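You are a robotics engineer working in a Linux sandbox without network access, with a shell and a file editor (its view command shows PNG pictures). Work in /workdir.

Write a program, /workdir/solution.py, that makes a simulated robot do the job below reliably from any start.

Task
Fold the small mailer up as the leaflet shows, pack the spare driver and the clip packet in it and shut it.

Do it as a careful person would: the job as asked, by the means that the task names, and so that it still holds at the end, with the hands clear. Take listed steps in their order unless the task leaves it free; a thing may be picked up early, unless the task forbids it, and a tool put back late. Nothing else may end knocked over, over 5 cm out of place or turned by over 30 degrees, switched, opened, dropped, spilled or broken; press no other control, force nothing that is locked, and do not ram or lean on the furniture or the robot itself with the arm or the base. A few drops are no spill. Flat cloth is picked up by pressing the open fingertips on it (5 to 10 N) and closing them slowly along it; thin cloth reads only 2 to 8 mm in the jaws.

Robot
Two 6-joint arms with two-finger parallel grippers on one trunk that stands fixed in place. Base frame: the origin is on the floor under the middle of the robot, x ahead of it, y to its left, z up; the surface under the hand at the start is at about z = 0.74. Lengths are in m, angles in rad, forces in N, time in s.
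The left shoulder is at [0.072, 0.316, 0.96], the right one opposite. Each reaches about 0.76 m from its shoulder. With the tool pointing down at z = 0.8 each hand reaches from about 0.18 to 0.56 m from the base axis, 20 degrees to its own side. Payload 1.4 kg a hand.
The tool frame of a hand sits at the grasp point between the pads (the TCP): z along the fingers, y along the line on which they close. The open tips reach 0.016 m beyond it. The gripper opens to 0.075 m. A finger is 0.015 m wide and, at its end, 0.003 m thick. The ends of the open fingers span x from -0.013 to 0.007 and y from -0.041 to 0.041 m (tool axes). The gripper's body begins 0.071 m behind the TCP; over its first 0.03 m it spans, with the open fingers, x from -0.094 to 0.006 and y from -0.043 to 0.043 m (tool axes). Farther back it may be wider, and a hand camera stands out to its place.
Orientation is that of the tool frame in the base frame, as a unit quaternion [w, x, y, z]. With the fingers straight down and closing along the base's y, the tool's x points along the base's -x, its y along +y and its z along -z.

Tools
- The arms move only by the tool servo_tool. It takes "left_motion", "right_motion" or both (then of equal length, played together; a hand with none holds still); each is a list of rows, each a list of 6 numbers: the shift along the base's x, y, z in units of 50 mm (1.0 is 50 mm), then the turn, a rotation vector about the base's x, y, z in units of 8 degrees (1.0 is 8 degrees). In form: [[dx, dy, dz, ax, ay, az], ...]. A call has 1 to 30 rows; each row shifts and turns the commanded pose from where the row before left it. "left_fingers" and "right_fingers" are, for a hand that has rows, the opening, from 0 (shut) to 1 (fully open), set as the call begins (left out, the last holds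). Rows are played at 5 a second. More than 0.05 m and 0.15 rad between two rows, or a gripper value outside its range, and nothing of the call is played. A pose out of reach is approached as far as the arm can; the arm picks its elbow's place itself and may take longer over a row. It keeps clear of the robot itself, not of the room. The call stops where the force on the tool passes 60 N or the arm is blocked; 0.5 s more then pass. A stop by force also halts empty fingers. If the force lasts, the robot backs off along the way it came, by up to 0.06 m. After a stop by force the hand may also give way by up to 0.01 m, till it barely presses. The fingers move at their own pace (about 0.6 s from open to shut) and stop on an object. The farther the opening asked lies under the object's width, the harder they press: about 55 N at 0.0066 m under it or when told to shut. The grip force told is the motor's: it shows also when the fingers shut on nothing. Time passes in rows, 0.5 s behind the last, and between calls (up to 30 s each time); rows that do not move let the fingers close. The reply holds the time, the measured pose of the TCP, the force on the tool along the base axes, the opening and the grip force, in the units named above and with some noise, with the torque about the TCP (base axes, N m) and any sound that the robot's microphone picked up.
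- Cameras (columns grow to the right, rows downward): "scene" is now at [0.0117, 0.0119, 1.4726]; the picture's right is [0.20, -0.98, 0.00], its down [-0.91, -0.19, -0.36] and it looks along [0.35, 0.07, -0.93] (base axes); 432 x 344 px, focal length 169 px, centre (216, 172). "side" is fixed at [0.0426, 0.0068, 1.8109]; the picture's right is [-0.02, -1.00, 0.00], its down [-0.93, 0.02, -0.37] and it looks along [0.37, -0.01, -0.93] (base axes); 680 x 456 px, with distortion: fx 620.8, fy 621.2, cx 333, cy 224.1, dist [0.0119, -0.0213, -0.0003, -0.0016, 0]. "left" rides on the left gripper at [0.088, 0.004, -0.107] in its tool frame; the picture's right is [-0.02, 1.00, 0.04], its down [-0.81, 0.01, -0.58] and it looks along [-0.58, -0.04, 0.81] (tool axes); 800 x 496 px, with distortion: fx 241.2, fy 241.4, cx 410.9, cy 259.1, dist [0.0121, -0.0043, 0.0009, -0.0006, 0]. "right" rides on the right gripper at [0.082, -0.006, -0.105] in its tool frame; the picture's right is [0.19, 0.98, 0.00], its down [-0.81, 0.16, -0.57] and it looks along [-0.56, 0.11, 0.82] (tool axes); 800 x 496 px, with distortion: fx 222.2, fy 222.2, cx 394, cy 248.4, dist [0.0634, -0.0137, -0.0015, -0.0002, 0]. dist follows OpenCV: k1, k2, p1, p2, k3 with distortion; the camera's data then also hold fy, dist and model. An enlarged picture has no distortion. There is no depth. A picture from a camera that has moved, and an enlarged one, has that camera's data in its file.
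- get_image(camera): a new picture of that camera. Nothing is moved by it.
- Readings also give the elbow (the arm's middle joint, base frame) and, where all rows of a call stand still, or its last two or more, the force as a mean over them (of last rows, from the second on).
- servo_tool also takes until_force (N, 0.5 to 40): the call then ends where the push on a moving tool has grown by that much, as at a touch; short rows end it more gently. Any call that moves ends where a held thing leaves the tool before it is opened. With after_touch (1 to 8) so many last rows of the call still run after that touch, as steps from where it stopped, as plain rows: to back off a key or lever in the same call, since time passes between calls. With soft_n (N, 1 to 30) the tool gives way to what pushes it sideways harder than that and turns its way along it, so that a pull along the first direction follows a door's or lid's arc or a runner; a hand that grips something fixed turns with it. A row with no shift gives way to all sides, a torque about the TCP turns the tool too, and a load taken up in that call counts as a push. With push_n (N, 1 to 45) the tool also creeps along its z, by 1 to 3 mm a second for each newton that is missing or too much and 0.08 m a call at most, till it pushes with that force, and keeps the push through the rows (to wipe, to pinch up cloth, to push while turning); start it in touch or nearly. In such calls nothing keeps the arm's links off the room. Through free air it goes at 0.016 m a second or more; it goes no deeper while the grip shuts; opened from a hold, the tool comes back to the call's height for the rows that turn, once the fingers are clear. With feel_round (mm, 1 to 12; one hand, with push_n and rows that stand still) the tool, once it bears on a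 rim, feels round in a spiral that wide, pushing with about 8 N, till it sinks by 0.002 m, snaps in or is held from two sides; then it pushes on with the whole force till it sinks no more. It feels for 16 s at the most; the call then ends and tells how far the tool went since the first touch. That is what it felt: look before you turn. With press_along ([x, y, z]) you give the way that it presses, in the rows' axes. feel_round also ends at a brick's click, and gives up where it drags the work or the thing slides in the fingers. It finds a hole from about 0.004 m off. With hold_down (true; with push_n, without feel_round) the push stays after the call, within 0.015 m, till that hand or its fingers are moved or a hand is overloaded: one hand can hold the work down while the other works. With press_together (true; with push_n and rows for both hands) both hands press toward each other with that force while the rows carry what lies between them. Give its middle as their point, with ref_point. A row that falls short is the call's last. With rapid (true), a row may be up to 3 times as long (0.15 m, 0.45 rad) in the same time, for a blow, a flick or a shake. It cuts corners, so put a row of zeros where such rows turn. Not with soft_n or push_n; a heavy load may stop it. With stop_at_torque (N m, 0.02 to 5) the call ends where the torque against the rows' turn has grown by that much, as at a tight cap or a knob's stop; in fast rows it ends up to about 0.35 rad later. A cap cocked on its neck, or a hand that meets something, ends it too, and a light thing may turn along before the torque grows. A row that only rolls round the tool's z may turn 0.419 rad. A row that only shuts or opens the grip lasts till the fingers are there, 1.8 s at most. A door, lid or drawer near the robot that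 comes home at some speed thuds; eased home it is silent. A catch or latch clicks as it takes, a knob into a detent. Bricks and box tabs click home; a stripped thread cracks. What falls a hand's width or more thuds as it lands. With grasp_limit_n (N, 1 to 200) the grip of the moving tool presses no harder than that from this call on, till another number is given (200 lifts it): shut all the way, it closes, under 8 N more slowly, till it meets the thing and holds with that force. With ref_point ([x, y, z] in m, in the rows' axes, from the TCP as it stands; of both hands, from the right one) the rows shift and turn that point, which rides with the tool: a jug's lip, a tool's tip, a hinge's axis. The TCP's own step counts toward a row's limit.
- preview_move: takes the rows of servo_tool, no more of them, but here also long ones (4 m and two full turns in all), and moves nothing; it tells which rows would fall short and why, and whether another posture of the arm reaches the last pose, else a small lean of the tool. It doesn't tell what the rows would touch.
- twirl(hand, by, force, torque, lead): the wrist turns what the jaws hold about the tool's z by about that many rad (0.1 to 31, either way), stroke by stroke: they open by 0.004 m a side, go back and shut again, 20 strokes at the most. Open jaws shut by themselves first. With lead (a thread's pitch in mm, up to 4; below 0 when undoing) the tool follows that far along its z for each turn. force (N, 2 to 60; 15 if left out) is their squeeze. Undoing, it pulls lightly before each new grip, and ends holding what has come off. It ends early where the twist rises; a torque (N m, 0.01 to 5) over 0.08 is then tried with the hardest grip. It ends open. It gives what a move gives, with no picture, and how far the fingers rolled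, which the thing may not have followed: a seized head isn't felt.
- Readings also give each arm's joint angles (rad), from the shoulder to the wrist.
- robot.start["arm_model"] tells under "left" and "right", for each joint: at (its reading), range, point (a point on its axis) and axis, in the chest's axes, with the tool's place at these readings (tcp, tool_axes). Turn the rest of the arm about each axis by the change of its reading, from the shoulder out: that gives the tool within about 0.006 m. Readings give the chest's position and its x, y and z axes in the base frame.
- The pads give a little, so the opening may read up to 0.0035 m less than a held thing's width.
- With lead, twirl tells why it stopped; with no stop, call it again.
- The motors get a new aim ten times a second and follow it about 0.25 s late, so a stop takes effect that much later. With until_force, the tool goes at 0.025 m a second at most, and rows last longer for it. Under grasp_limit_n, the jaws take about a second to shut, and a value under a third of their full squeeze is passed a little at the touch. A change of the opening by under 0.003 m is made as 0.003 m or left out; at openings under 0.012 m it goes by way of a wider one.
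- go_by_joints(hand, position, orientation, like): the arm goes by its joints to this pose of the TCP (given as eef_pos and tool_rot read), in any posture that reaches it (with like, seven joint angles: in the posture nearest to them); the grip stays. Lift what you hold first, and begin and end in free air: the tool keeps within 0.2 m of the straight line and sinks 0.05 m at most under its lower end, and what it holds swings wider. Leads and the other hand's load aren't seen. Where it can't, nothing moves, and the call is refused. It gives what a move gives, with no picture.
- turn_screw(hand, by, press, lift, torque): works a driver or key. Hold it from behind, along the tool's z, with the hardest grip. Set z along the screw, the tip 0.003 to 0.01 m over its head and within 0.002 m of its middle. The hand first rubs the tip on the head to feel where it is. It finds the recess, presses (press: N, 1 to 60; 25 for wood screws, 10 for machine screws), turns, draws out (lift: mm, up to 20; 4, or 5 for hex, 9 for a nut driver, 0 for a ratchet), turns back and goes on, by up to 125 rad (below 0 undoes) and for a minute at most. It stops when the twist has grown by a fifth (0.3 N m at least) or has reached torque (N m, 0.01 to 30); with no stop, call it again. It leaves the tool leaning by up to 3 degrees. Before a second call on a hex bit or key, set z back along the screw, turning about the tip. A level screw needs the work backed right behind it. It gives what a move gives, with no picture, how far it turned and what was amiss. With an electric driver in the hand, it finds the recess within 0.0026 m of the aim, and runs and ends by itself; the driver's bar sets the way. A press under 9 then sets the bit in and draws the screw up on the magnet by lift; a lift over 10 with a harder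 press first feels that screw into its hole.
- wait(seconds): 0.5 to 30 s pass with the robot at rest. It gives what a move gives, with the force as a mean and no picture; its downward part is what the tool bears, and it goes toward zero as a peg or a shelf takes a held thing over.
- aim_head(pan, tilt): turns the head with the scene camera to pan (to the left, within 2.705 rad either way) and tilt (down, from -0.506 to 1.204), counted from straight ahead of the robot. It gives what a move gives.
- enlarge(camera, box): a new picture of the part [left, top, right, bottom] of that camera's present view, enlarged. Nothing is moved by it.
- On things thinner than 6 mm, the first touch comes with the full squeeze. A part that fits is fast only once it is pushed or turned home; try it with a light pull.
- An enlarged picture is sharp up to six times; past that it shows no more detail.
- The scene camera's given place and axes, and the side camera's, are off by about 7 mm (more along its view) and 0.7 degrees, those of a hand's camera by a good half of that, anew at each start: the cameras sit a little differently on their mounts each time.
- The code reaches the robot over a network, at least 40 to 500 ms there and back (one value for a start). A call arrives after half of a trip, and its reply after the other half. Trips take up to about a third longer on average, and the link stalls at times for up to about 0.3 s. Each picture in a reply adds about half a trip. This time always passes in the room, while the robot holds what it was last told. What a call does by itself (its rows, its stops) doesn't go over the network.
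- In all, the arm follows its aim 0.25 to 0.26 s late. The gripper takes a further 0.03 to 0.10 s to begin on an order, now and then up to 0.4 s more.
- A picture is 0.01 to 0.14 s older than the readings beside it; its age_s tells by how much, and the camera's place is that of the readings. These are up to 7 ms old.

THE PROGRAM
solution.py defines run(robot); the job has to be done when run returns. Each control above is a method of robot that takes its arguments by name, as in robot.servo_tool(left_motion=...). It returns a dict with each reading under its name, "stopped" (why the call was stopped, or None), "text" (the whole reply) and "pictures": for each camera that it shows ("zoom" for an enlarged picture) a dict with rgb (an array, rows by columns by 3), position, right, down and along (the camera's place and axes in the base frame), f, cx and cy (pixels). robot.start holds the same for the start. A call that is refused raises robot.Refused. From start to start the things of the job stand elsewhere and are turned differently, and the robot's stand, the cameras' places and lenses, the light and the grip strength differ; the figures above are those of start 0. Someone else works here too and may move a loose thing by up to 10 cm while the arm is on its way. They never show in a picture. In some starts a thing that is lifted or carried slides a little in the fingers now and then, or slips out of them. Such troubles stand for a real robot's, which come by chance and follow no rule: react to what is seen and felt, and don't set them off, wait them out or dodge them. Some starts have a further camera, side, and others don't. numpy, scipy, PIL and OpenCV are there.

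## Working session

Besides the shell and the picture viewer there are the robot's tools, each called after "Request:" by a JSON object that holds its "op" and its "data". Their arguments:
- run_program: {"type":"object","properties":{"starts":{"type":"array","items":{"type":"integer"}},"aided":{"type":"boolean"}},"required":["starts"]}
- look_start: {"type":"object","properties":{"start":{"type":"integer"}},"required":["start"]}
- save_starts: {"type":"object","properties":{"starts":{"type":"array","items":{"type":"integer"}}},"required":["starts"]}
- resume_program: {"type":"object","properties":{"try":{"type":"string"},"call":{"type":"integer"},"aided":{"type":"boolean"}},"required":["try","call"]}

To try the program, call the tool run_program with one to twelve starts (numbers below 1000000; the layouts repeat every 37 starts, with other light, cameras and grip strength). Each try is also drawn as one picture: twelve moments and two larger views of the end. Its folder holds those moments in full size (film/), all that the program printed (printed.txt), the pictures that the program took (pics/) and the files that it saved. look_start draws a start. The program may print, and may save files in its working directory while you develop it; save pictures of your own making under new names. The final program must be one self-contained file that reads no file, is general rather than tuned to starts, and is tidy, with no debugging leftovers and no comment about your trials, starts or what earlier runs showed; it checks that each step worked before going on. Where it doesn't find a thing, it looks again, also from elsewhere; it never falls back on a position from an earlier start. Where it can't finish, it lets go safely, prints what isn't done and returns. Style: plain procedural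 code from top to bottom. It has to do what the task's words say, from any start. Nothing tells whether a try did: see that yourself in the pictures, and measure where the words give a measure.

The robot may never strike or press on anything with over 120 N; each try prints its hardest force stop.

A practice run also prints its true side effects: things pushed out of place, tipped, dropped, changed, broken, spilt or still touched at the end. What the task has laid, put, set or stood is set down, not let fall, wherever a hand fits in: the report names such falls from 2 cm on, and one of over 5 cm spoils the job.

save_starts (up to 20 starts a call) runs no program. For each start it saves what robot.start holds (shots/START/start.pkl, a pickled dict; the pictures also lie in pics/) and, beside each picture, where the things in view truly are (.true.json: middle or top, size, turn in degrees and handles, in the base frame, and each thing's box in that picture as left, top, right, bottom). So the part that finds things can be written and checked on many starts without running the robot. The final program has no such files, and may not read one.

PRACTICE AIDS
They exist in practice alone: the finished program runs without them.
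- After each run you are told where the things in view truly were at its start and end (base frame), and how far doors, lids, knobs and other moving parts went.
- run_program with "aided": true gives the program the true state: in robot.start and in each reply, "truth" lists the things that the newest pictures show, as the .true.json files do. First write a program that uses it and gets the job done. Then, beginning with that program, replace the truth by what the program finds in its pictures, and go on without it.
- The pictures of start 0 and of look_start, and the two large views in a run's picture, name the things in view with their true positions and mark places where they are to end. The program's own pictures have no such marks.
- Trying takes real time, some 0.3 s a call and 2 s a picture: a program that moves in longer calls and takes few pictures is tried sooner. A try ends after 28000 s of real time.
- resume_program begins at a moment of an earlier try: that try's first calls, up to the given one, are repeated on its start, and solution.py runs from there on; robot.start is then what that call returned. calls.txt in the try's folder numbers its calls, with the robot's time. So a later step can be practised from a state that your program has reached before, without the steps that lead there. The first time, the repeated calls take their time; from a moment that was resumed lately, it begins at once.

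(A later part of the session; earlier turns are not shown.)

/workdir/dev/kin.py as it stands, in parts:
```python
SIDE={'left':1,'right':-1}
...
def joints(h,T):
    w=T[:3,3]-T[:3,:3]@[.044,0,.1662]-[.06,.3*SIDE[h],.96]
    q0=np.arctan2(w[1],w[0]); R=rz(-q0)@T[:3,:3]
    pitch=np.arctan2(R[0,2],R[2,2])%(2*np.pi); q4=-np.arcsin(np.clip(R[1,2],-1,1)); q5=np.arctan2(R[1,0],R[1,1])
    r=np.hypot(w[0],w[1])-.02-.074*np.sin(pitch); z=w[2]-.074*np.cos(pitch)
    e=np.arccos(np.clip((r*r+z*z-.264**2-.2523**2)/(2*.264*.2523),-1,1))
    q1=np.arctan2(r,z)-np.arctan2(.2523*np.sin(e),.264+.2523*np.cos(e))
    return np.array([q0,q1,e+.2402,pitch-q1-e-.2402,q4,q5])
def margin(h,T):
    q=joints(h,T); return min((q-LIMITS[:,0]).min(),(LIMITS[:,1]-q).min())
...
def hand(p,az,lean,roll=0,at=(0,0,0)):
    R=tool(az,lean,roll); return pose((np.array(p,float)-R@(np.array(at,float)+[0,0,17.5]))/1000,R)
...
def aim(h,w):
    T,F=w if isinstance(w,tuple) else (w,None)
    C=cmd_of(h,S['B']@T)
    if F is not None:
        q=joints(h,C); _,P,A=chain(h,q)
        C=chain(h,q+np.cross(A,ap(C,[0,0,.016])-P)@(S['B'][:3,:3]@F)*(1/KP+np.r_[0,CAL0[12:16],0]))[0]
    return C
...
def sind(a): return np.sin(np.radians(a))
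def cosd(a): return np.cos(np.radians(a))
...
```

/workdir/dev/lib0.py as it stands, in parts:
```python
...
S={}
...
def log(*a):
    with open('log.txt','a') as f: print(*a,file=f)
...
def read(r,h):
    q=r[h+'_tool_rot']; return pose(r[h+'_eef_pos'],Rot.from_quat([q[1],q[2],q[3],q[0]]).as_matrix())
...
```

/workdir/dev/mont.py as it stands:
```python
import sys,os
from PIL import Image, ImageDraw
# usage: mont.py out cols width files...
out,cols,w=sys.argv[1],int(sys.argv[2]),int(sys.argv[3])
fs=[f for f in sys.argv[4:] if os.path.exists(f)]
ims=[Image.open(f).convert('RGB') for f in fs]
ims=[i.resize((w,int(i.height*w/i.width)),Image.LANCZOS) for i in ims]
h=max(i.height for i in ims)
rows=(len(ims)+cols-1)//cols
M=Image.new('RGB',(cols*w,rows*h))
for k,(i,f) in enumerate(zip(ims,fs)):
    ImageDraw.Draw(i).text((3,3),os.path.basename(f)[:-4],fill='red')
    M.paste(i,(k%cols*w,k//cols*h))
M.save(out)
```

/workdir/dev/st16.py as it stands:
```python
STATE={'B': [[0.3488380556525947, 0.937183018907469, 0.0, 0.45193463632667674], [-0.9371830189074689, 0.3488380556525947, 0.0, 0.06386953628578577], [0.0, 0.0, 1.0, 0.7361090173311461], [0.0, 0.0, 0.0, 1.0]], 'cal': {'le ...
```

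View /workdir/v/a.png

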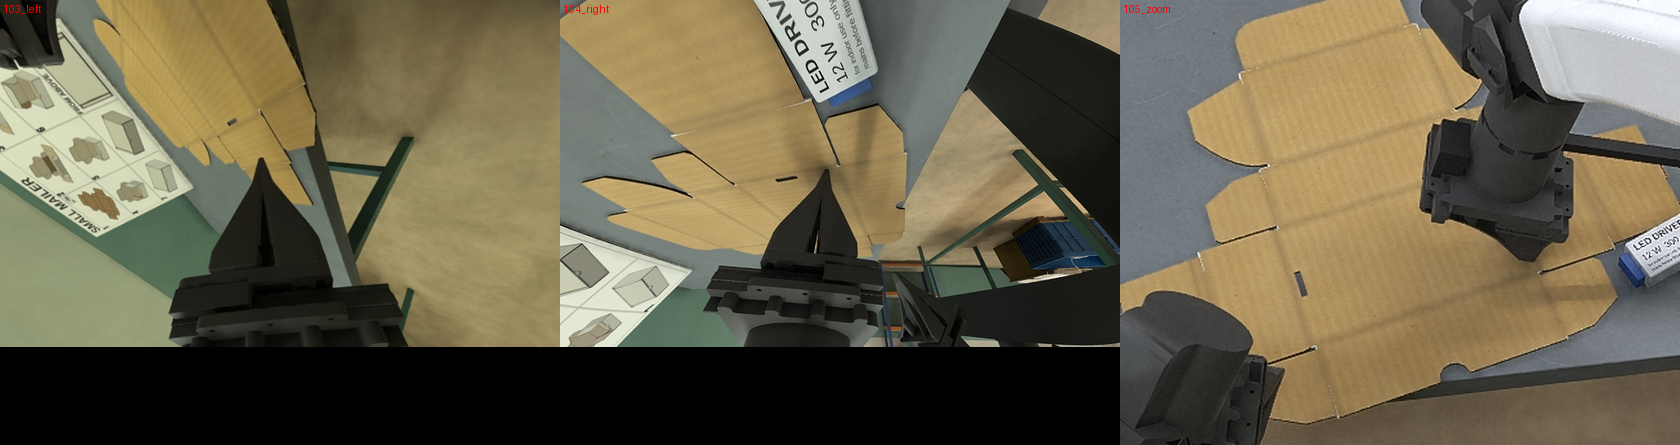

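```bash
cd /workdir && ls dev runs && cat dev/lib0.py dev/vis0.py dev/kin.py
```

```text
dev:
e1.py
e2.py
e3.py
e4.py
e5.py
e6.py
ecal.py
geo.py
k1.py
k1_4.pkl
k2.py
kin.py
last.sh
lay.py
lib0.py
mont.py
rect.py
st16.py
st6.py
tips.py
util.py
vis0.py

runs:
003_start0
004_start6
005_start6
006_start6
007_start6
008_start6
009_start6
010_start6
011_start16
012_start16
import numpy as np, cv2, pickle, time
from scipy.spatial.transform import Rotation as Rot
np.set_printoptions(precision=4,suppress=True,linewidth=200)
S={}
LOG=[]
def log(*a):
    with open('log.txt','a') as f: print(*a,file=f)
def pose(p,R):
    T=np.eye(4); T[:3,:3]=R; T[:3,3]=p; return T
def rot(v): return Rot.from_rotvec(np.array(v,float)).as_matrix()
def rvec(R): return Rot.from_matrix(R).as_rotvec()
def read(r,h):
    q=r[h+'_tool_rot']; return pose(r[h+'_eef_pos'],Rot.from_quat([q[1],q[2],q[3],q[0]]).as_matrix())
def init(robot):
    S['robot']=robot; S['r']=robot.start; S['n']=0
    S['cmd']={h:read(robot.start,h) for h in ('left','right')}
    LOG.append(('start',{},strip(robot.start),None))
def strip(r):
    d={k:v for k,v in r.items() if k!='pictures'}
    d['pictures']={c:{k:v for k,v in p.items() if k!='rgb'} for c,p in r.get('pictures',{}).items()}
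    return d
def call(name,**k):
    r=getattr(S['robot'],name)(**k); S['n']+=1
    if 'left_eef_pos' in r: S['r']=r
    LOG.append((name,k,strip(r),{h:S['cmd'][h].copy() for h in S['cmd']}))
    if r.get('stopped'): log('STOP',S['n'],r['stopped'])
    S['last']=r
    for l in r['text'].split('\n'):
        if name not in('enlarge','preview_move') and not l.startswith(('left_','right_','chest','head','clock','taken','left joints allow','right joints allow')): log('TEXT',S['n'],l)
    return r
def save(): pickle.dump(LOG,open('log.pkl','wb'))
def rows_to(A,B,n):
    d=np.r_[(B[:3,3]-A[:3,3])/0.05,rvec(B[:3,:3]@A[:3,:3].T)/np.radians(8)]/n
    return [d.tolist()]*n
def move(paths,step=0.03,astep=0.12,rest=0,**kw):
    paths={h:(p if isinstance(p,list) else [p]) for h,p in paths.items()}
    rows={h:[] for h in paths}
    for i in range(max(len(p) for p in paths.values())):
        tg={h:p[min(i,len(p)-1)] for h,p in paths.items()}
        n=max(max(np.linalg.norm(tg[h][:3,3]-S['cmd'][h][:3,3])/step,np.linalg.norm(rvec(tg[h][:3,:3]@S['cmd'][h][:3,:3].T))/astep) for h in tg)
        n=max(1,int(np.ceil(n-1e-6)))
        for h in tg:
            rows[h]+=rows_to(S['cmd'][h],tg[h],n); S['cmd'][h]=tg[h].copy()
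    for h in rows: rows[h]+=[[0]*6]*rest
    N=len(rows[h])
    for a in range(0,N,30):
        r=call('servo_tool',**{h+'_motion':rows[h][a:a+30] for h in rows},**kw)
        if r['stopped']: break
    return r
DOWN=np.diag([-1.,1,-1])
def tool(az,lean,roll=0):
    # fingers point toward azimuth az, leaning from straight down; roll 0: camera under/behind
    return rot([0,0,np.radians(az)])@rot([0,-np.radians(lean),0])@DOWN@rot([0,0,np.radians(roll)])
def truth(r=None):
    r=r or S.get('last') or S['r']
    return {t['name'].replace('small mailer ','').replace('small ',''):t for t in r['truth']}
def angles(r=None):
    return {k:t['now'] for k,t in truth(r).items() if 'now' in t and abs(t['now'])>0.5}
def boxT():
    m=truth()['mailer']; return pose(m['centre'],rot([0,0,np.radians(m['yaw'])]))
def project(c,P):
    d=np.atleast_2d(P)-c['position']; x=d@np.array(c['right'])/(d@np.array(c['along'])); y=d@np.array(c['down'])/(d@np.array(c['along']))
    return np.c_[c['cx']+c['f']*x,c['cy']+c.get('fy',c['f'])*y]
def zoom(cam,P,size,c=None):
    c=c or S.get(cam) or S['robot'].start['pictures'][cam]
    u,v=project(c,np.array(P))[0]; H,W=c['rgb'].shape[:2]
    w=size*c['f']/np.linalg.norm(np.array(P)-c['position'])/2; hh=w*H/W
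    u=np.clip(u,w,W-w); v=np.clip(v,hh,H-hh)
    return call('enlarge',camera=cam,box=[int(u-w),int(v-hh),int(u+w),int(v+hh)])
import numpy as np, cv2
from scipy.optimize import least_squares
from scipy.ndimage import map_coordinates
HALF=[(0,-98.3),(5.5,-99.8),(9.6,-103.9),(11.1,-109.4),(84.8,-109.4),(85,-107.2),(106.8,-105.8),(132.1,-91.2),(132.1,-58.8),(128,-54.8),(84.8,-54.8),(84.8,-51.5),(88.2,-51.5),(94,-52.9),(146.3,-52.9),(146.3,-48.7),(208.7,-45.6),(208.7,-10.2),(211.9,-7.8),(211.9,7.8),(208.7,10.2),(208.7,45.6),(146.3,48.7),(146.3,52.9),(94,52.9),(88.2,51.5),(84.8,51.5),(84.8,54.8),(128,54.8),(132.1,58.8),(132.1,91.2),(106.8,105.8),(85,107.2),(84.8,109.4),(77,109.4),(77,112.3),(85.5,113.6),(92.6,116.7),(101.4,122.8),(110,131.5),(120,144.6),(125.9,154.4),(125.9,184.7),(77,202.6),(77,209),(72.4,209),(72.4,238.5),(71,246.5),(66.2,254),(58.7,259.1),(50.7,260.7)]
OUT=np.array(HALF+[(-x,y) for x,y in HALF[:0:-1]])/1000
def outline_samples(step=0.004):
    P=[];N=[]
    loops=[OUT]+[np.array([(c-2.35,-10.9),(c-2.35,10.9),(c+2.35,10.9),(c+2.35,-10.9)])/1000 for c in (-81.6,81.6)]
    for O in loops:
        for a,b in zip(O,np.roll(O,-1,0)):
            l=np.linalg.norm(b-a)
            if l<0.005 or abs(a[0]+b[0])>0.42: continue
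            n=max(1,int(l/step)); t=(np.arange(n)+.5)/n
            P+=list(a+np.outer(t,b-a)); N+=[((b-a)[1]/l,-(b-a)[0]/l)]*n
    P=np.array(P);N=np.array(N)
    return np.c_[P,np.full(len(P),.0015)],np.c_[N,np.zeros(len(P))]
OP,ON=outline_samples()
def camT(c):
    R=np.c_[c['right'],c['down'],c['along']]; u,_,vt=np.linalg.svd(R)
    return pose(c['position'],u@vt)
def pix(c,Q):
    z=np.maximum(Q[:,2],1e-3); x=Q[:,0]/z; y=Q[:,1]/z
    if c.get('dist') is not None:
        k1,k2,p1,p2,k3=c['dist']; r=np.minimum(x*x+y*y,4.5); g=1+r*(k1+r*(k2+r*k3))
        x,y=x*g+2*p1*x*y+p2*(r+2*x*x),y*g+p1*(r+2*y*y)+2*p2*x*y
    return np.c_[c['cx']-.5+c['f']*x,c['cy']-.5+c.get('fy',c['f'])*y]
def ap(T,P): return np.asarray(P)@T[:3,:3].T+T[:3,3]
def tw(x): return pose(x[:3],rot(x[3:6]))
inv=np.linalg.inv
def samp(im,uv): return map_coordinates(im,[uv[...,1],uv[...,0]],order=1,mode='nearest')
def flat_edges(c,M,reach):
    if 'feat' not in c:
        a=c['rgb'].astype(np.float32); c['feat']=cv2.GaussianBlur(a[...,0]-a[...,2],(0,0),0.8); c['lum']=cv2.GaussianBlur(a.mean(2),(0,0),1)
        lvl=np.median(c['lum'][c['feat']>np.percentile(c['feat'],97)*.7])
        dark=cv2.morphologyEx((c['lum']<.6*lvl).astype(np.uint8),cv2.MORPH_OPEN,np.ones((7,7),np.uint8))
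        c['occ']=cv2.dilate(dark,np.ones((9,9),np.uint8)).astype(np.float32)
    Q=ap(M,OP); uv=pix(c,Q); t=pix(c,ap(M,OP+1e-4*np.cross([0,0,1],ON)))-uv
    n=np.c_[t[:,1],-t[:,0]]; n/=np.linalg.norm(n,axis=1)[:,None]+1e-12
    o=np.sum(n*(pix(c,ap(M,OP+1e-3*ON))-uv),1); n*=np.sign(o)[:,None]
    H,W=c['feat'].shape
    narrow=(np.abs(OP[:,0])<.131)&(np.abs(OP[:,1])<.056)
    ok=(Q[:,2]>.02)&(uv[:,0]>4)&(uv[:,0]<W-5)&(uv[:,1]>4)&(uv[:,1]<H-5)&(np.hypot(Q[:,0],Q[:,1])<1.9*Q[:,2])&(~narrow|((np.abs(o)>1.5)&(reach<6)))
    s=np.arange(-reach,reach+.01,.5); G=uv[:,None]+s[None,:,None]*n[:,None]
    g=samp(c['feat'],G-n[:,None])-samp(c['feat'],G+n[:,None])
    k=np.clip(g.argmax(1),1,len(s)-2); i=np.arange(len(k))
    a,b,d=g[i,k-1],g[i,k],g[i,k+1]
    off=s[k]+.5*np.clip(.5*(a-d)/np.minimum(a-2*b+d,-1e-6),-1,1)
    e=uv+off[:,None]*n
    ok&=(b>12)&(samp(c['occ'],e)<.1)
    return OP[ok],e[ok],n[ok]
def fit_flat(c,M,reaches=(30,20,12,6,3,2.5)):
    for reach in reaches:
        P,e,n=flat_edges(c,M,reach)
        f=lambda x: np.sum((pix(c,ap(tw(x)@M,P))-e)*n,1)
        r=least_squares(lambda x:np.r_[f(x),x[:3]/.01*(reach/3),x[3:]/.1],np.zeros(6),loss='cauchy',f_scale=max(.4,reach/6),x_scale=.01)
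        M=tw(r.x)@M
    res=np.sum((pix(c,ap(M,P))-e)*n,1)
    return M,(P,e,n),np.median(np.abs(res))
def fk(m,q):
    T=np.eye(4)
    for a,p,d in zip(m['axis'],m['point'],np.array(q)-m['at']):
        a=np.array(a,float)
        if not a.any(): continue
        R=rot(a/np.linalg.norm(a)*d); T=T@pose(p-R@np.array(p),R)
    u,_,vt=np.linalg.svd(np.array(m['tool_axes']).T)
    return pose([0,0,.96],np.eye(3))@T@pose(m['tcp'],u@vt)
SIDE={'left':1,'right':-1}
LIMITS=np.array([[-2.58,2.58],[-1.53,2.05],[0.33,3.05],[-1.53,1.53],[-1.53,1.53],[-2.05,2.05]])
def rot(v):
    return cv2.Rodrigues(np.array(v,float))[0]
def rx(a): c,s=np.cos(a),np.sin(a); return np.array([[1,0,0],[0,c,-s],[0,s,c]])
def ry(a): c,s=np.cos(a),np.sin(a); return np.array([[c,0,s],[0,1,0],[-s,0,c]])
def rz(a): c,s=np.cos(a),np.sin(a); return np.array([[c,-s,0],[s,c,0],[0,0,1]])
def chain(h,q):
    p0=np.array([.06,.3*SIDE[h],.96]); R=rz(q[0]); n=R[:,1]
    p1=p0+.02*R[:,0]; p2=p1+.264*(R@ry(q[1]))[:,2]; p3=p2+.2523*(R@ry(q[1]+q[2]-.2402))[:,2]
    R=R@ry(q[1]+q[2]+q[3]); a4=R[:,0]; p4=p3+.074*R[:,2]
    R=R@rx(q[4])@rz(q[5])
    return pose(p4+R@[.044,0,.1662],R),np.array([p0,p1,p2,p3,p4,p4]),np.array([[0,0,1],n,n,n,a4,R[:,2]])
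def joints(h,T):
    w=T[:3,3]-T[:3,:3]@[.044,0,.1662]-[.06,.3*SIDE[h],.96]
    q0=np.arctan2(w[1],w[0]); R=rz(-q0)@T[:3,:3]
    pitch=np.arctan2(R[0,2],R[2,2])%(2*np.pi); q4=-np.arcsin(np.clip(R[1,2],-1,1)); q5=np.arctan2(R[1,0],R[1,1])
    r=np.hypot(w[0],w[1])-.02-.074*np.sin(pitch); z=w[2]-.074*np.cos(pitch)
    e=np.arccos(np.clip((r*r+z*z-.264**2-.2523**2)/(2*.264*.2523),-1,1))
    q1=np.arctan2(r,z)-np.arctan2(.2523*np.sin(e),.264+.2523*np.cos(e))
    return np.array([q0,q1,e+.2402,pitch-q1-e-.2402,q4,q5])
def margin(h,T):
    q=joints(h,T); return min((q-LIMITS[:,0]).min(),(LIMITS[:,1]-q).min())
def weight_torques(h,q):
    T,P,A=chain(h,q); g=P[4]+.04*A[5]
    C=np.array([(P[1]+P[2])/2,(P[2]+P[3])/2,(P[3]+P[4])/2,g,.7*g+.3*T[:3,3]]); W=9.8*np.array([1.3,1,.45,.4,.6])
    out=np.zeros(6)
    for j in range(1,6):
        m=W[j-1:]@(C[j-1:]-P[j]); out[j]=m[0]*A[j][1]-m[1]*A[j][0]
    return out
CAL_SD=np.r_[[.012]*3,[.035]*3,[.005]*3,[.007]*3,.001,.001,.003,.003,[.004]*3,[.006]*3]
CAL0=np.r_[np.zeros(12),.001,.0018,.0055,.0055,np.zeros(6)]
def true_of(h,T,y=None,pre=None):
    y=S['cal'][h] if y is None else y
    if pre is None:
        q=joints(h,T); pre=q,weight_torques(h,q),inv(chain(h,q)[0])@T
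    q,g,rest=pre
    o=np.array([.06,.3*SIDE[h],.92]); R=rot(y[9:12])
    return pose(y[6:9]+o-R@o,R)@chain(h,q+y[:6]+np.r_[0,y[12:16],0]*g)[0]@rest
def cmd_of(h,T):
    C=T
    for _ in range(3): C=C@inv(true_of(h,C))@T
    return C
def where(h): return true_of(h,read(S['r'],h))
def hand(p,az,lean,roll=0,at=(0,0,0)):
    R=tool(az,lean,roll); return pose((np.array(p,float)-R@(np.array(at,float)+[0,0,17.5]))/1000,R)
def tip(h,at=(0,0,0)): return ap(inv(S['B'])@where(h),(np.array(at)+[0,0,17.5])/1000)*1000
KP=np.array([80,80,80,10,10,10.])
def aim(h,w):
    T,F=w if isinstance(w,tuple) else (w,None)
    C=cmd_of(h,S['B']@T)
    if F is not None:
        q=joints(h,C); _,P,A=chain(h,q)
        C=chain(h,q+np.cross(A,ap(C,[0,0,.016])-P)@(S['B'][:3,:3]@F)*(1/KP+np.r_[0,CAL0[12:16],0]))[0]
    return C
def resume(robot,st):
    init(robot); S['B']=np.array(st['B']); S['cal']={h:np.array(st['cal'][h]) for h in SIDE}; S['cmd']={h:np.array(st['cmd'][h]) for h in SIDE}
    S['side']=call('get_image',camera='side')['pictures']['side']
    S['scene']=call('get_image',camera='scene')['pictures']['scene']
def sind(a): return np.sin(np.radians(a))
def cosd(a): return np.cos(np.radians(a))
def go(paths,**kw):
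    P={}
    for h,p in paths.items():
        P[h]=[aim(h,T) for T in (p if isinstance(p,list) else [p])]
        m=min(margin(h,T) for T in P[h])
        if m<0: log('REACH',h,m,[joints(h,T) for T in P[h] if margin(h,T)==m][0])
    return move(P,**kw)
TIPF=np.array([[.0055,-.001,.015],[.0055,.001,.015]])
def find_tips(c,M,gap):
    lum=cv2.GaussianBlur(c['rgb'].astype(np.float32).mean(2),(0,0),.7); out=[]
    for s in (-1,1):
        p=pix(c,ap(M,[[.005,s*(gap/2+.001),.015],[.0,s*(gap/2+.002),.0]])); d=p[0]-p[1]; d/=np.linalg.norm(d); e=np.array([d[1],-d[0]])
        k=c['f']/250
        a=np.arange(-30,22,.25)*k; b=np.arange(-24,24,.25)*k
        im=samp(lum,p[0]+a[:,None,None]*d+b[None,:,None]*e)
        lo=np.percentile(im[:60],8); hi=np.median(im[130:])
        if hi-lo<20 or im[170:].std()>12: return None
        n,lab=cv2.connectedComponents((im<(lo+hi)/2).astype(np.uint8))
        if not lab[0].any(): return None
        m=lab==np.bincount(lab[0][lab[0]>0]).argmax()
        i,j=np.nonzero(m); t=i>=i.max()-4
        out.append(p[0]+a[i.max()]*d+b[j[t]].mean()*e)
    return np.array(out)
def observe_flat(h):
    c=call('get_image',camera=h)['pictures'][h]; T=read(S['r'],h); X=inv(T)@camT(c)
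    M,(P,e,n),res=fit_flat(c,inv(where(h)@X@tw(S['cal'][h][16:]))@S['B'])
    f=lambda x: np.sum((pix(c,ap(tw(x)@M,P))-e)*n,1)
    Jm=np.array([(f(d*1e-5)-f(np.zeros(6)))/1e-5 for d in np.eye(6)]).T
    cov=inv(Jm.T@Jm)*1.0+np.diag([.0002]*3+[.0008]*3)**2
    q=joints(h,T); g=S['r'][h+'_finger_gap']
    o=dict(h=h,T=T,X=X,M=M,W=np.linalg.cholesky(inv(cov)).T,pre=(q,weight_torques(h,q),inv(chain(h,q)[0])@T),tips=find_tips(c,inv(X),g),gap=g,c={k:c[k] for k in ('f','fy','cx','cy','dist')})
    log('flat',h,len(P),res,None if o['tips'] is None else o['tips'].ravel())
    return o
def calibrate(obs):
    B0=S['B']
    tp={h:np.median([o['tips'] for o in obs if o['h']==h and o['tips'] is not None],0) for h in SIDE}
    def res(x):
        B=B0@tw([*x[:3],0,0,x[3]]); out=[x[:4]/[.02,.02,.01,.05]]
        for h,y in zip(SIDE,(x[4:26],x[26:])):
            out.append(y/CAL_SD); y=y+CAL0; K=tw(y[16:])
            for o in obs:
                if o['h']==h:
                    D=inv(true_of(h,o['T'],y,o['pre'])@o['X']@K)@B@inv(o['M'])
                    out.append(o['W']@np.r_[D[:3,3],D[2,1],D[0,2],D[1,0]]); k=o
            out.append((pix(k['c'],ap(inv(k['X']@K),TIPF+np.outer([-1,1],[0,k['gap']/2,0])))-tp[h]).ravel()/.4)
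        return np.concatenate(out)
    r=least_squares(res,np.zeros(48),x_scale=.01,max_nfev=6)
    S['B']=B0@tw([*r.x[:3],0,0,r.x[3]]); S['cal']={'left':r.x[4:26]+CAL0,'right':r.x[26:]+CAL0}
    log('cal cost',r.cost,len(r.fun),r.x[:4])
def state():
    return 'STATE='+repr({'B':S['B'].tolist(),'cal':{h:S['cal'][h].tolist() for h in SIDE},'cmd':{h:S['cmd'][h].tolist() for h in SIDE}})
def show(*hs):
    for h in hs:
        T=read(S['r'],h); C=S['cmd'][h]; m=truth(S['r'])['mailer'] if 'truth' in S['r'] else {'centre':0,'yaw':0,'tilt':0}
        log(S['n'],h[0],'tip',tip(h,S.get('at',{}).get(h,(0,0,0))).round(1),'F',(np.array(S['r'].get(h+'_mean force',S['r'][h+'_force']))@S['B'][:3,:3]).round(1),m['centre'],m['yaw'],m['tilt'],angles(S['r']) if 'truth' in S['r'] else '')
def snap(p=(0,0,30),size=.4,cam='side'): return zoom(cam,ap(S['B'],np.array(p)/1000),size)
def push(h):
    T=read(S['r'],h); q=joints(h,T); _,P,A=chain(h,q); w=1/np.array([.5,.5,.5,.06,.06,.06])
    return np.linalg.lstsq(np.cross(A,ap(T,[0,0,.016])-P)*w[:,None],KP*(joints(h,S['cmd'][h])-q)*w,rcond=None)[0]@S['B'][:3,:3]
```

```bash
cd /workdir && cat dev/e6.py dev/ecal.py dev/last.sh dev/util.py; head -c 1500 dev/st16.py
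```

```text
def run(robot):
    resume(robot,STATE)
    H=lambda z:hand([40,12,z],170,20,0,(6,0,0))
    f=lambda y,z: hand([-72,y,z],80,50,-90)
    go({'right':H(60),'left':f(-135,50)},right_fingers=0,left_fingers=0)
    go({'right':[H(4),H(2)]+[(H(2),[0,0,-F]) for F in (5,10,15,20)]},rest=2,step=.015); show('right')
    go({'left':[f(-130,-9),f(-103,-9)]},rest=2,step=.01); show('left')
    def arc(a,r=50): return f(-51.5-r*cosd(a)-4*sind(a),r*sind(a)-4*cosd(a))
    for a in (0,5,10,20,30,20,10,0,-5,30,45,60,45,30,15,0,60,75,90,105,90,75,60,45,30,15,105,120,135,120,105,90,75,60,45,30):
        go({'left':[arc(b) for b in np.linspace(S.get('a',-5),a,1+int(abs(a-S.get('a',-5))/5))[1:]]},step=.008,rest=2); S['a']=a; log(a,tip('left').round(1),(np.array(S['r']['left_mean force'])@S['B'][:3,:3]).round(1),angles(),truth()['mailer']['yaw'],truth()['mailer']['tilt'])
    call('wait',seconds=5); show('left')
    call('wait',seconds=30); show('left')
    call('wait',seconds=30); show('left')
    call('get_image',camera='left'); call('get_image',camera='right'); snap(cam='scene')
    call('wait',seconds=.5)
    log(S['n'],state())
    save()
def run(robot):
    init(robot); S['B']=boxT(); S['cal']={h:CAL0.copy() for h in SIDE}
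    home={h:pose([.3,.35*s,.95],tool(0,0)) for h,s in SIDE.items()}
    move(home)
    obs=[]
    for h,s in SIDE.items():
        for p,az,lean,roll in [([-60,-50,90],60,10,0),([-70,-30,50],60,0,70),([-40,0,60],55,45,80),([-50,-10,60],10,35,0),([-50,-10,60],95,35,0),([-40,0,60],55,45,-80),([-70,-30,50],60,0,-70)]:
            go({h:hand([s*p[0],p[1],p[2]],90+s*(az-90),lean,s*roll)},rest=1)
            obs.append(observe_flat(h))
        move({h:home[h]})
    calibrate(obs)
    call('aim_head',pan=0,tilt=1.0); S['scene']=call('get_image',camera='scene')['pictures']['scene']
    call('wait',seconds=.5)
    log(S['n'],state())
    save()
cd /workdir; d=$(ls -d runs/* | tail -1); grep -v STATE $d/log.txt | cut -c1-250; rm -f v/a.png; python3 dev/mont.py v/a.png ${2:-2} ${3:-500} $(ls -v $d/pics/*.png | tail -${1:-4})
import json,glob,pickle,numpy as np,cv2,os
from PIL import Image
def loadpic(f):
    c=json.load(open(f[:-4]+'.json')); c['rgb']=np.array(Image.open(f).convert('RGB'))
    for k in ('position','right','down','along'): c[k]=np.array(c[k])
    c['file']=f
    return c
def rundir(n): return glob.glob('/workdir/runs/%03d_*'%int(n))[0]
def loadrun(n):
    d=rundir(n); L=pickle.load(open(d+'/log.pkl','rb'))
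    fs=[f for f in sorted(glob.glob(d+'/pics/*.png'),key=lambda f:int(os.path.basename(f).split('_')[0])) if not os.path.basename(f).startswith('000')]
    need=[(e,c) for e in L[1:] for c in e[2]['pictures']]
    fs=fs[len(fs)-len(need):]
    for (e,c),f in zip(need,fs):
        assert f.endswith(c+'.png'),(f,c)
        e[2]['pictures'][c]['rgb']=np.array(Image.open(f).convert('RGB')); e[2]['pictures'][c]['file']=f
    return L
STATE={'B': [[0.3488380556525947, 0.937183018907469, 0.0, 0.45193463632667674], [-0.9371830189074689, 0.3488380556525947, 0.0, 0.06386953628578577], [0.0, 0.0, 1.0, 0.7361090173311461], [0.0, 0.0, 0.0, 1.0]], 'cal': {'left': [0.005134538693127095, -0.013180766737915727, 0.012497713122009117, 0.01723719303357316, 0.04258201471920571, -0.07263635111507896, 0.0007670675473383327, 0.004125129001774598, 0.0004318010142932182, 0.008934381333949597, -0.0029722970189448496, 0.001746687540136876, 0.0005355486252828332, 0.0009048036610293993, 0.005804096746432824, 0.005875938762377478, -0.0012740606292643538, -0.0030995054818443116, 0.0027385882526168017, 0.0006825111217218754, -0.0013860858831947404, -0.003559499746367379], 'right': [-0.0027790279296477684, -0.0024205211265544637, -0.003344022327351548, 0.045099665542179104, -0.011839854001061703, 0.019487785594982706, -0.0002004815858995265, -0.003991978093156167, -0.0007090580579107467, -0.00715672014901332, -0.007946523611291232, -0.0009460504045510917, 0.0004460127695998038, 0.0007977072174182741, 0.006171631519619892, 0.0030034684215159138, 0.006402710510595397, 9.277347958218665e-06, -0.00340116594610176, 0.005980712570794782, -0.0010195334107536715, -0.0026955483312015717]}, 'cmd': {'left': [[-1.0, 0.0, 0.0, 0.3], [0.0, 1.0, 0.0, 0.35], [0.0, 0.0, -1.0, 0.95], [0.0, 0.0, 0.0, 1.0]], 'right': [[-1.0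, 0.0, 0.0, 0.3], [0.0, 1.0, 0.0, -0.35], [0.0, 0.0, -1.0, 0.95], [0.0, 0.0, 0.0, 1.0]]}}
```

View /workdir/start0/pics/000_side.png

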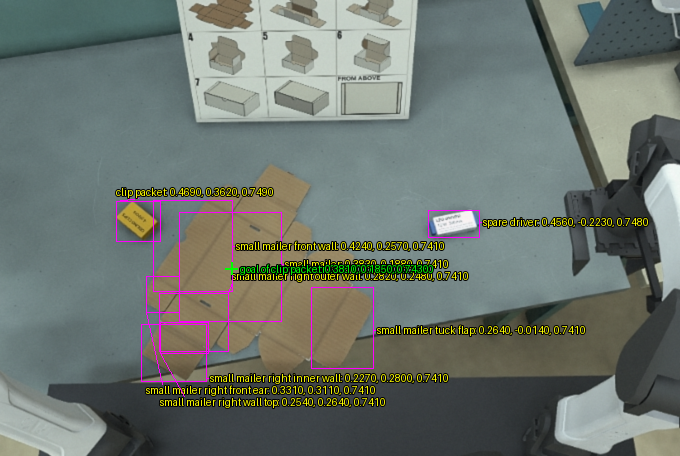

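```bash
cd /workdir && ls runs/012_start16 runs/012_start16/film v; cat > /tmp/t.py <<'E'
exec(open('dev/lib0.py').read());exec(open('dev/vis0.py').read());exec(open('dev/kin.py').read());exec(open('dev/st16.py').read())
S['B']=np.array(STATE['B']); S['cal']={h:np.array(STATE['cal'][h]) for h in SIDE}
for az in (20,35,50,65,80):
  for lean in (35,50):
    for roll in (-90,0,90):
        T=aim('left',hand([-72,-110,0],az,lean,roll)); print(az,lean,roll,margin('left',T).round(2),joints('left',T))
E
python3 /tmp/t.py; cat shots/16/pics/*side*.true.json | head -c 5000
```

```text
runs/012_start16:
calls.txt
film
film.png
log.pkl
log.txt
pics
printed.txt
solution.py

runs/012_start16/film:
00_0s.png
01_13s.png
02_36s.png
03_52s.png
04_66s.png
05_77s.png
06_94s.png
07_107s.png
08_123s.png
09_138s.png
10_193s.png
11_228s.png

v:
a.png
b.png
c.png
rect.png
side0.png
side1.png
side2.png
20 35 -90 0.44 [-0.43    0.5033  2.612  -0.5664  0.2143 -1.1333]
20 35 0 0.51 [-0.6354  0.4122  2.5384 -0.4373  0.1     0.2628]
20 35 90 0.33 [-0.7882  0.4769  2.7198 -0.6952  0.0122  1.7075]
20 50 -90 0.29 [-0.3622  0.749   2.7596 -1.2013  0.3484 -1.1603]
20 50 0 0.29 [-0.5919  0.5381  2.7649 -1.0457  0.1773  0.2486]
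20 50 90 0.09 [-0.7742  0.8168  2.8673 -1.4436  0.0378  1.7001]
35 35 -90 0.35 [-0.5279  0.4853  2.6986 -0.6801  0.0127 -1.4358]
35 35 0 0.5 [-0.7025  0.4094  2.5468 -0.4539 -0.0884 -0.0079]
35 35 90 0.39 [-0.9002  0.4895  2.6568 -0.6265 -0.2016  1.3994]
35 50 -90 0.12 [-0.5147  0.8079  2.8485 -1.4137  0.0371 -1.4436]
35 50 0 0.27 [-0.7211  0.5409  2.7776 -1.0769 -0.1219 -0.0053]
35 50 90 0.22 [-0.9501  0.771   2.8072 -1.3104 -0.2965  1.4142]
50 35 -90 0.29 [-0.6537  0.4705  2.7282 -0.6743 -0.2085 -1.7556]
50 35 0 0.53 [-0.7673  0.416   2.5165 -0.3899 -0.2714 -0.2816]
50 35 90 0.51 [-0.9777  0.5129  2.5432 -0.4601 -0.3818  1.102 ]
50 50 -90 0.13 [-0.7111  0.8033  2.8704 -1.3992 -0.3122 -1.744 ]
50 50 0 0.32 [-0.8431  0.524   2.7321 -0.9532 -0.4099 -0.2673]
50 50 90 0.37 [-1.067   0.7069  2.6831 -1.0093 -0.5674  1.1262]
65 35 -90 -0.06 [-0.7855  0.4582  2.6911 -0.528  -0.4139 -2.1051]
65 35 0 0.6 [-0.8219  0.4351  2.4483 -0.2502 -0.4312 -0.5689]
65 35 90 0.66 [-1.019   0.5566  2.3907 -0.2312 -0.5164  0.8058]
65 50 -90 -0.05 [-0.9002  0.712   2.812  -1.0956 -0.6281 -2.1012]
65 50 0 0.42 [-0.9375  0.5084  2.6274 -0.6889 -0.6517 -0.5655]
65 50 90 0.55 [-1.1245  0.6832  2.5007 -0.6161 -0.7597  0.8108]
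80 35 -90 -0.44 [-0.8981  0.4687  2.5857 -0.2638 -0.5649 -2.4861]
80 35 0 0.7 [-0.8615  0.4717  2.3452 -0.0468 -0.5527 -0.8756]
80 35 90 0.84 [-1.0294  0.623   2.2099  0.033  -0.6029  0.5087]
80 50 -90 -0.49 [-1.037   0.6323  2.6528 -0.5674 -0.8381 -2.5447]
80 50 0 0.59 [-0.9964  0.526   2.4618 -0.3085 -0.8215 -0.9214]
80 50 90 0.66 [-1.1368  0.7206  2.2664 -0.171  -0.8729  0.4608]
{"time_s": 0.0, "things": [{"name": "small mailer", "centre": [0.461, 0.066, 0.735], "size": [0.176, 0.103, 0.003], "yaw": -69.0, "tilt": 0, "foot_top_z": [0.733, 0.736], "box": [307, 232, 402, 326]}, {"name": "spare driver", "centre": [0.463, -0.136, 0.742], "size": [0.087, 0.033, 0.018], "yaw": -58.0, "tilt": 0, "foot_top_z": [0.733, 0.751], "box": [367, 352, 412, 393]}, {"name": "small mailer inside", "top": [0.464, 0.067, 0.736], "size": [0.132, 0.076], "yaw": -69.0}, {"name": "clip packet", "centre": [0.419, 0.393, 0.741], "size": [0.067, 0.043, 0.016], "yaw": 6.0, "tilt": 0, "foot_top_z": [0.733, 0.749], "box": [287, 140, 308, 162]}, {"name": "small mailer left front ear", "centre": [0.349, 0.139, 0.735], "handles": [[0.346, 0.156, 0.735]], "moves": "turns", "axis": [0.94, 0.35, 0.0], "pivot": [0.355, 0.117, 0.735], "now": -0.0, "shut_open": [90.0, 0.0], "box": [279, 247, 307, 277]}, {"name": "small mailer left wall top", "centre": [0.408, 0.206, 0.735], "moves": "turns", "axis": [0.94, 0.35, 0.0], "pivot": [0.409, 0.203, 0.735], "now": -0.0, "shut_open": [90.0, 0.0], "box": [290, 212, 328, 239]}, {"name": "small mailer left inner wall", "centre": [0.397, 0.236, 0.735], "handles": [[0.389, 0.255, 0.735]], "moves": "turns", "axis": [0.94, 0.35, 0.0], "pivot": [0.407, 0.209, 0.735], "now": -0.0, "shut_open": [90.0, 0.0], "box": [275, 195, 325, 237]}, {"name": "small mailer left outer wall",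 "centre": [0.419, 0.176, 0.735], "moves": "turns", "axis": [0.94, 0.35, 0.0], "pivot": [0.43, 0.149, 0.735], "now": -0.0, "shut_open": [90.0, 0.0], "box": [290, 212, 346, 260]}, {"name": "small mailer front wall", "centre": [0.386, 0.038, 0.735], "moves": "turns", "axis": [-0.35, 0.94, 0.0], "pivot": [0.413, 0.048, 0.735], "now": 0.0, "shut_open": [90.0, 0.0], "box": [286, 261, 360, 343]}, {"name": "small mailer left back ear", "centre": [0.497, 0.194, 0.735], "handles": [[0.487, 0.209, 0.735]], "moves": "turns", "axis": [0.94, 0.35, 0.0], "pivot": [0.507, 0.174, 0.735], "now": 0.0, "shut_open": [90.0, 0.0], "box": [335, 207, 367, 232]}, {"name": "small mailer back wall", "centre": [0.536, 0.095, 0.735], "moves": "turns", "axis": [0.35, -0.94, 0.0], "pivot": [0.509, 0.084, 0.735], "now": -0.0, "shut_open": [90.0, 0.0], "box": [347, 218, 422, 293]}, {"name": "small mailer right front ear", "centre": [0.425, -0.062, 0.735], "handles": [[0.434, -0.077, 0.735]], "moves": "turns", "axis": [-0.94, -0.35, 0.0], "pivot": [0.415, -0.042, 0.735], "now": -0.0, "shut_open": [90.0, 0.0], "box": [338, 325, 373, 356]}, {"name": "small mailer left lid wing", "centre": [0.576, 0.214, 0.735], "handles": [[0.578, 0.236, 0.735]], "moves": "turns", "axis": [0.94, 0.35, 0.0], "pivot": [0.581, 0.194, 0.735], "now": 0.0, "shut_open": [90.0, 0.0], "box": [368, 185, 403, 220]}, {"name": "small mailer right outer wall", "centre": [0.502, -0.044, 0.735], "moves": "turns", "axis": [-0.94, -0.35, 0.0], "pivot": [0.492, -0.017, 0.735], "now": -0.0, "shut_open": [90.0, 0.0], "box": [362, 294, 421, 349]}, {"name": "small mailer lid", "centre": [0.61, 0.122, 0.735], "moves": "turns", "axis": [0.35, -0.94, 0.0], "pivot": [0.563, 0.105, 0.735], "now": -0.0, "shut_open": [90.0, 0.0], "box": [370, 194, 455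, 273]}, {"name": "small mailer right wall top", "centre": [0.514, -0.074, 0.735], "moves": "turns", "axis": [-0.94, -0.35, 0.0], "pivot": [0.512, -0.071, 0.735], "now": -0.0, "shut_open": [90.0, 0.0], "box": [382, 317, 422, 350]}]}
```

```bash
cd /workdir && sed -i 's/hand(\[-72,y,z\],80,50,-90)/hand([-72,y,z],80,55,90)/' dev/e6.py && sed -i 's/hand(\[40,12,z\],170,20,0,(6,0,0))/hand([45,15,z],185,25,0,(6,0,0))/' dev/e6.py && python3 - <<'E'
import re
s=open('/workdir/dev/lib0.py').read()
s=s.replace("log('TEXT',S['n'],l)","log('TEXT',S['n'],l[:160])")
open('/workdir/dev/lib0.py','w').write(s)
E
cat > /tmp/t.py <<'E'
exec(open('dev/lib0.py').read());exec(open('dev/vis0.py').read());exec(open('dev/kin.py').read());exec(open('dev/st16.py').read())
S['B']=np.array(STATE['B']); S['cal']={h:np.array(STATE['cal'][h]) for h in SIDE}
print(margin('right',aim('right',hand([45,15,2],185,25,0,(6,0,0)))))
for a in range(0,140,15):
    r=50
    T=aim('left',hand([-72,-51.5-r*cosd(a)-4*sind(a),r*sind(a)-4*cosd(a)],80,55,90)); print(a,margin('left',T).round(2),joints('left',T))
E
python3 /tmp/t.py; cat dev/{lib0,vis0,kin,st16,e6}.py > solution.py
```

```text
0.3069245574498551
0 0.58 [-1.1403  0.7846  2.2769 -0.2949 -0.9543  0.4965]
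15 0.58 [-1.1379  0.7317  2.2877 -0.2559 -0.9535  0.5002]
30 0.58 [-1.1246  0.6824  2.2978 -0.2327 -0.9488  0.5203]
45 0.59 [-1.1015  0.6399  2.3066 -0.2263 -0.9401  0.5548]
60 0.6 [-1.0702  0.6077  2.3131 -0.2363 -0.9275  0.6002]
75 0.62 [-1.0332  0.5883  2.3167 -0.2607 -0.9112  0.6521]
90 0.64 [-0.9932  0.5834  2.3168 -0.2969 -0.8923  0.7059]
105 0.66 [-0.9532  0.5934  2.3132 -0.3419 -0.8719  0.7574]
120 0.68 [-0.916   0.6173  2.306  -0.3923 -0.8518  0.8033]
135 0.7 [-0.8839  0.6532  2.2957 -0.4453 -0.8337  0.8412]
```

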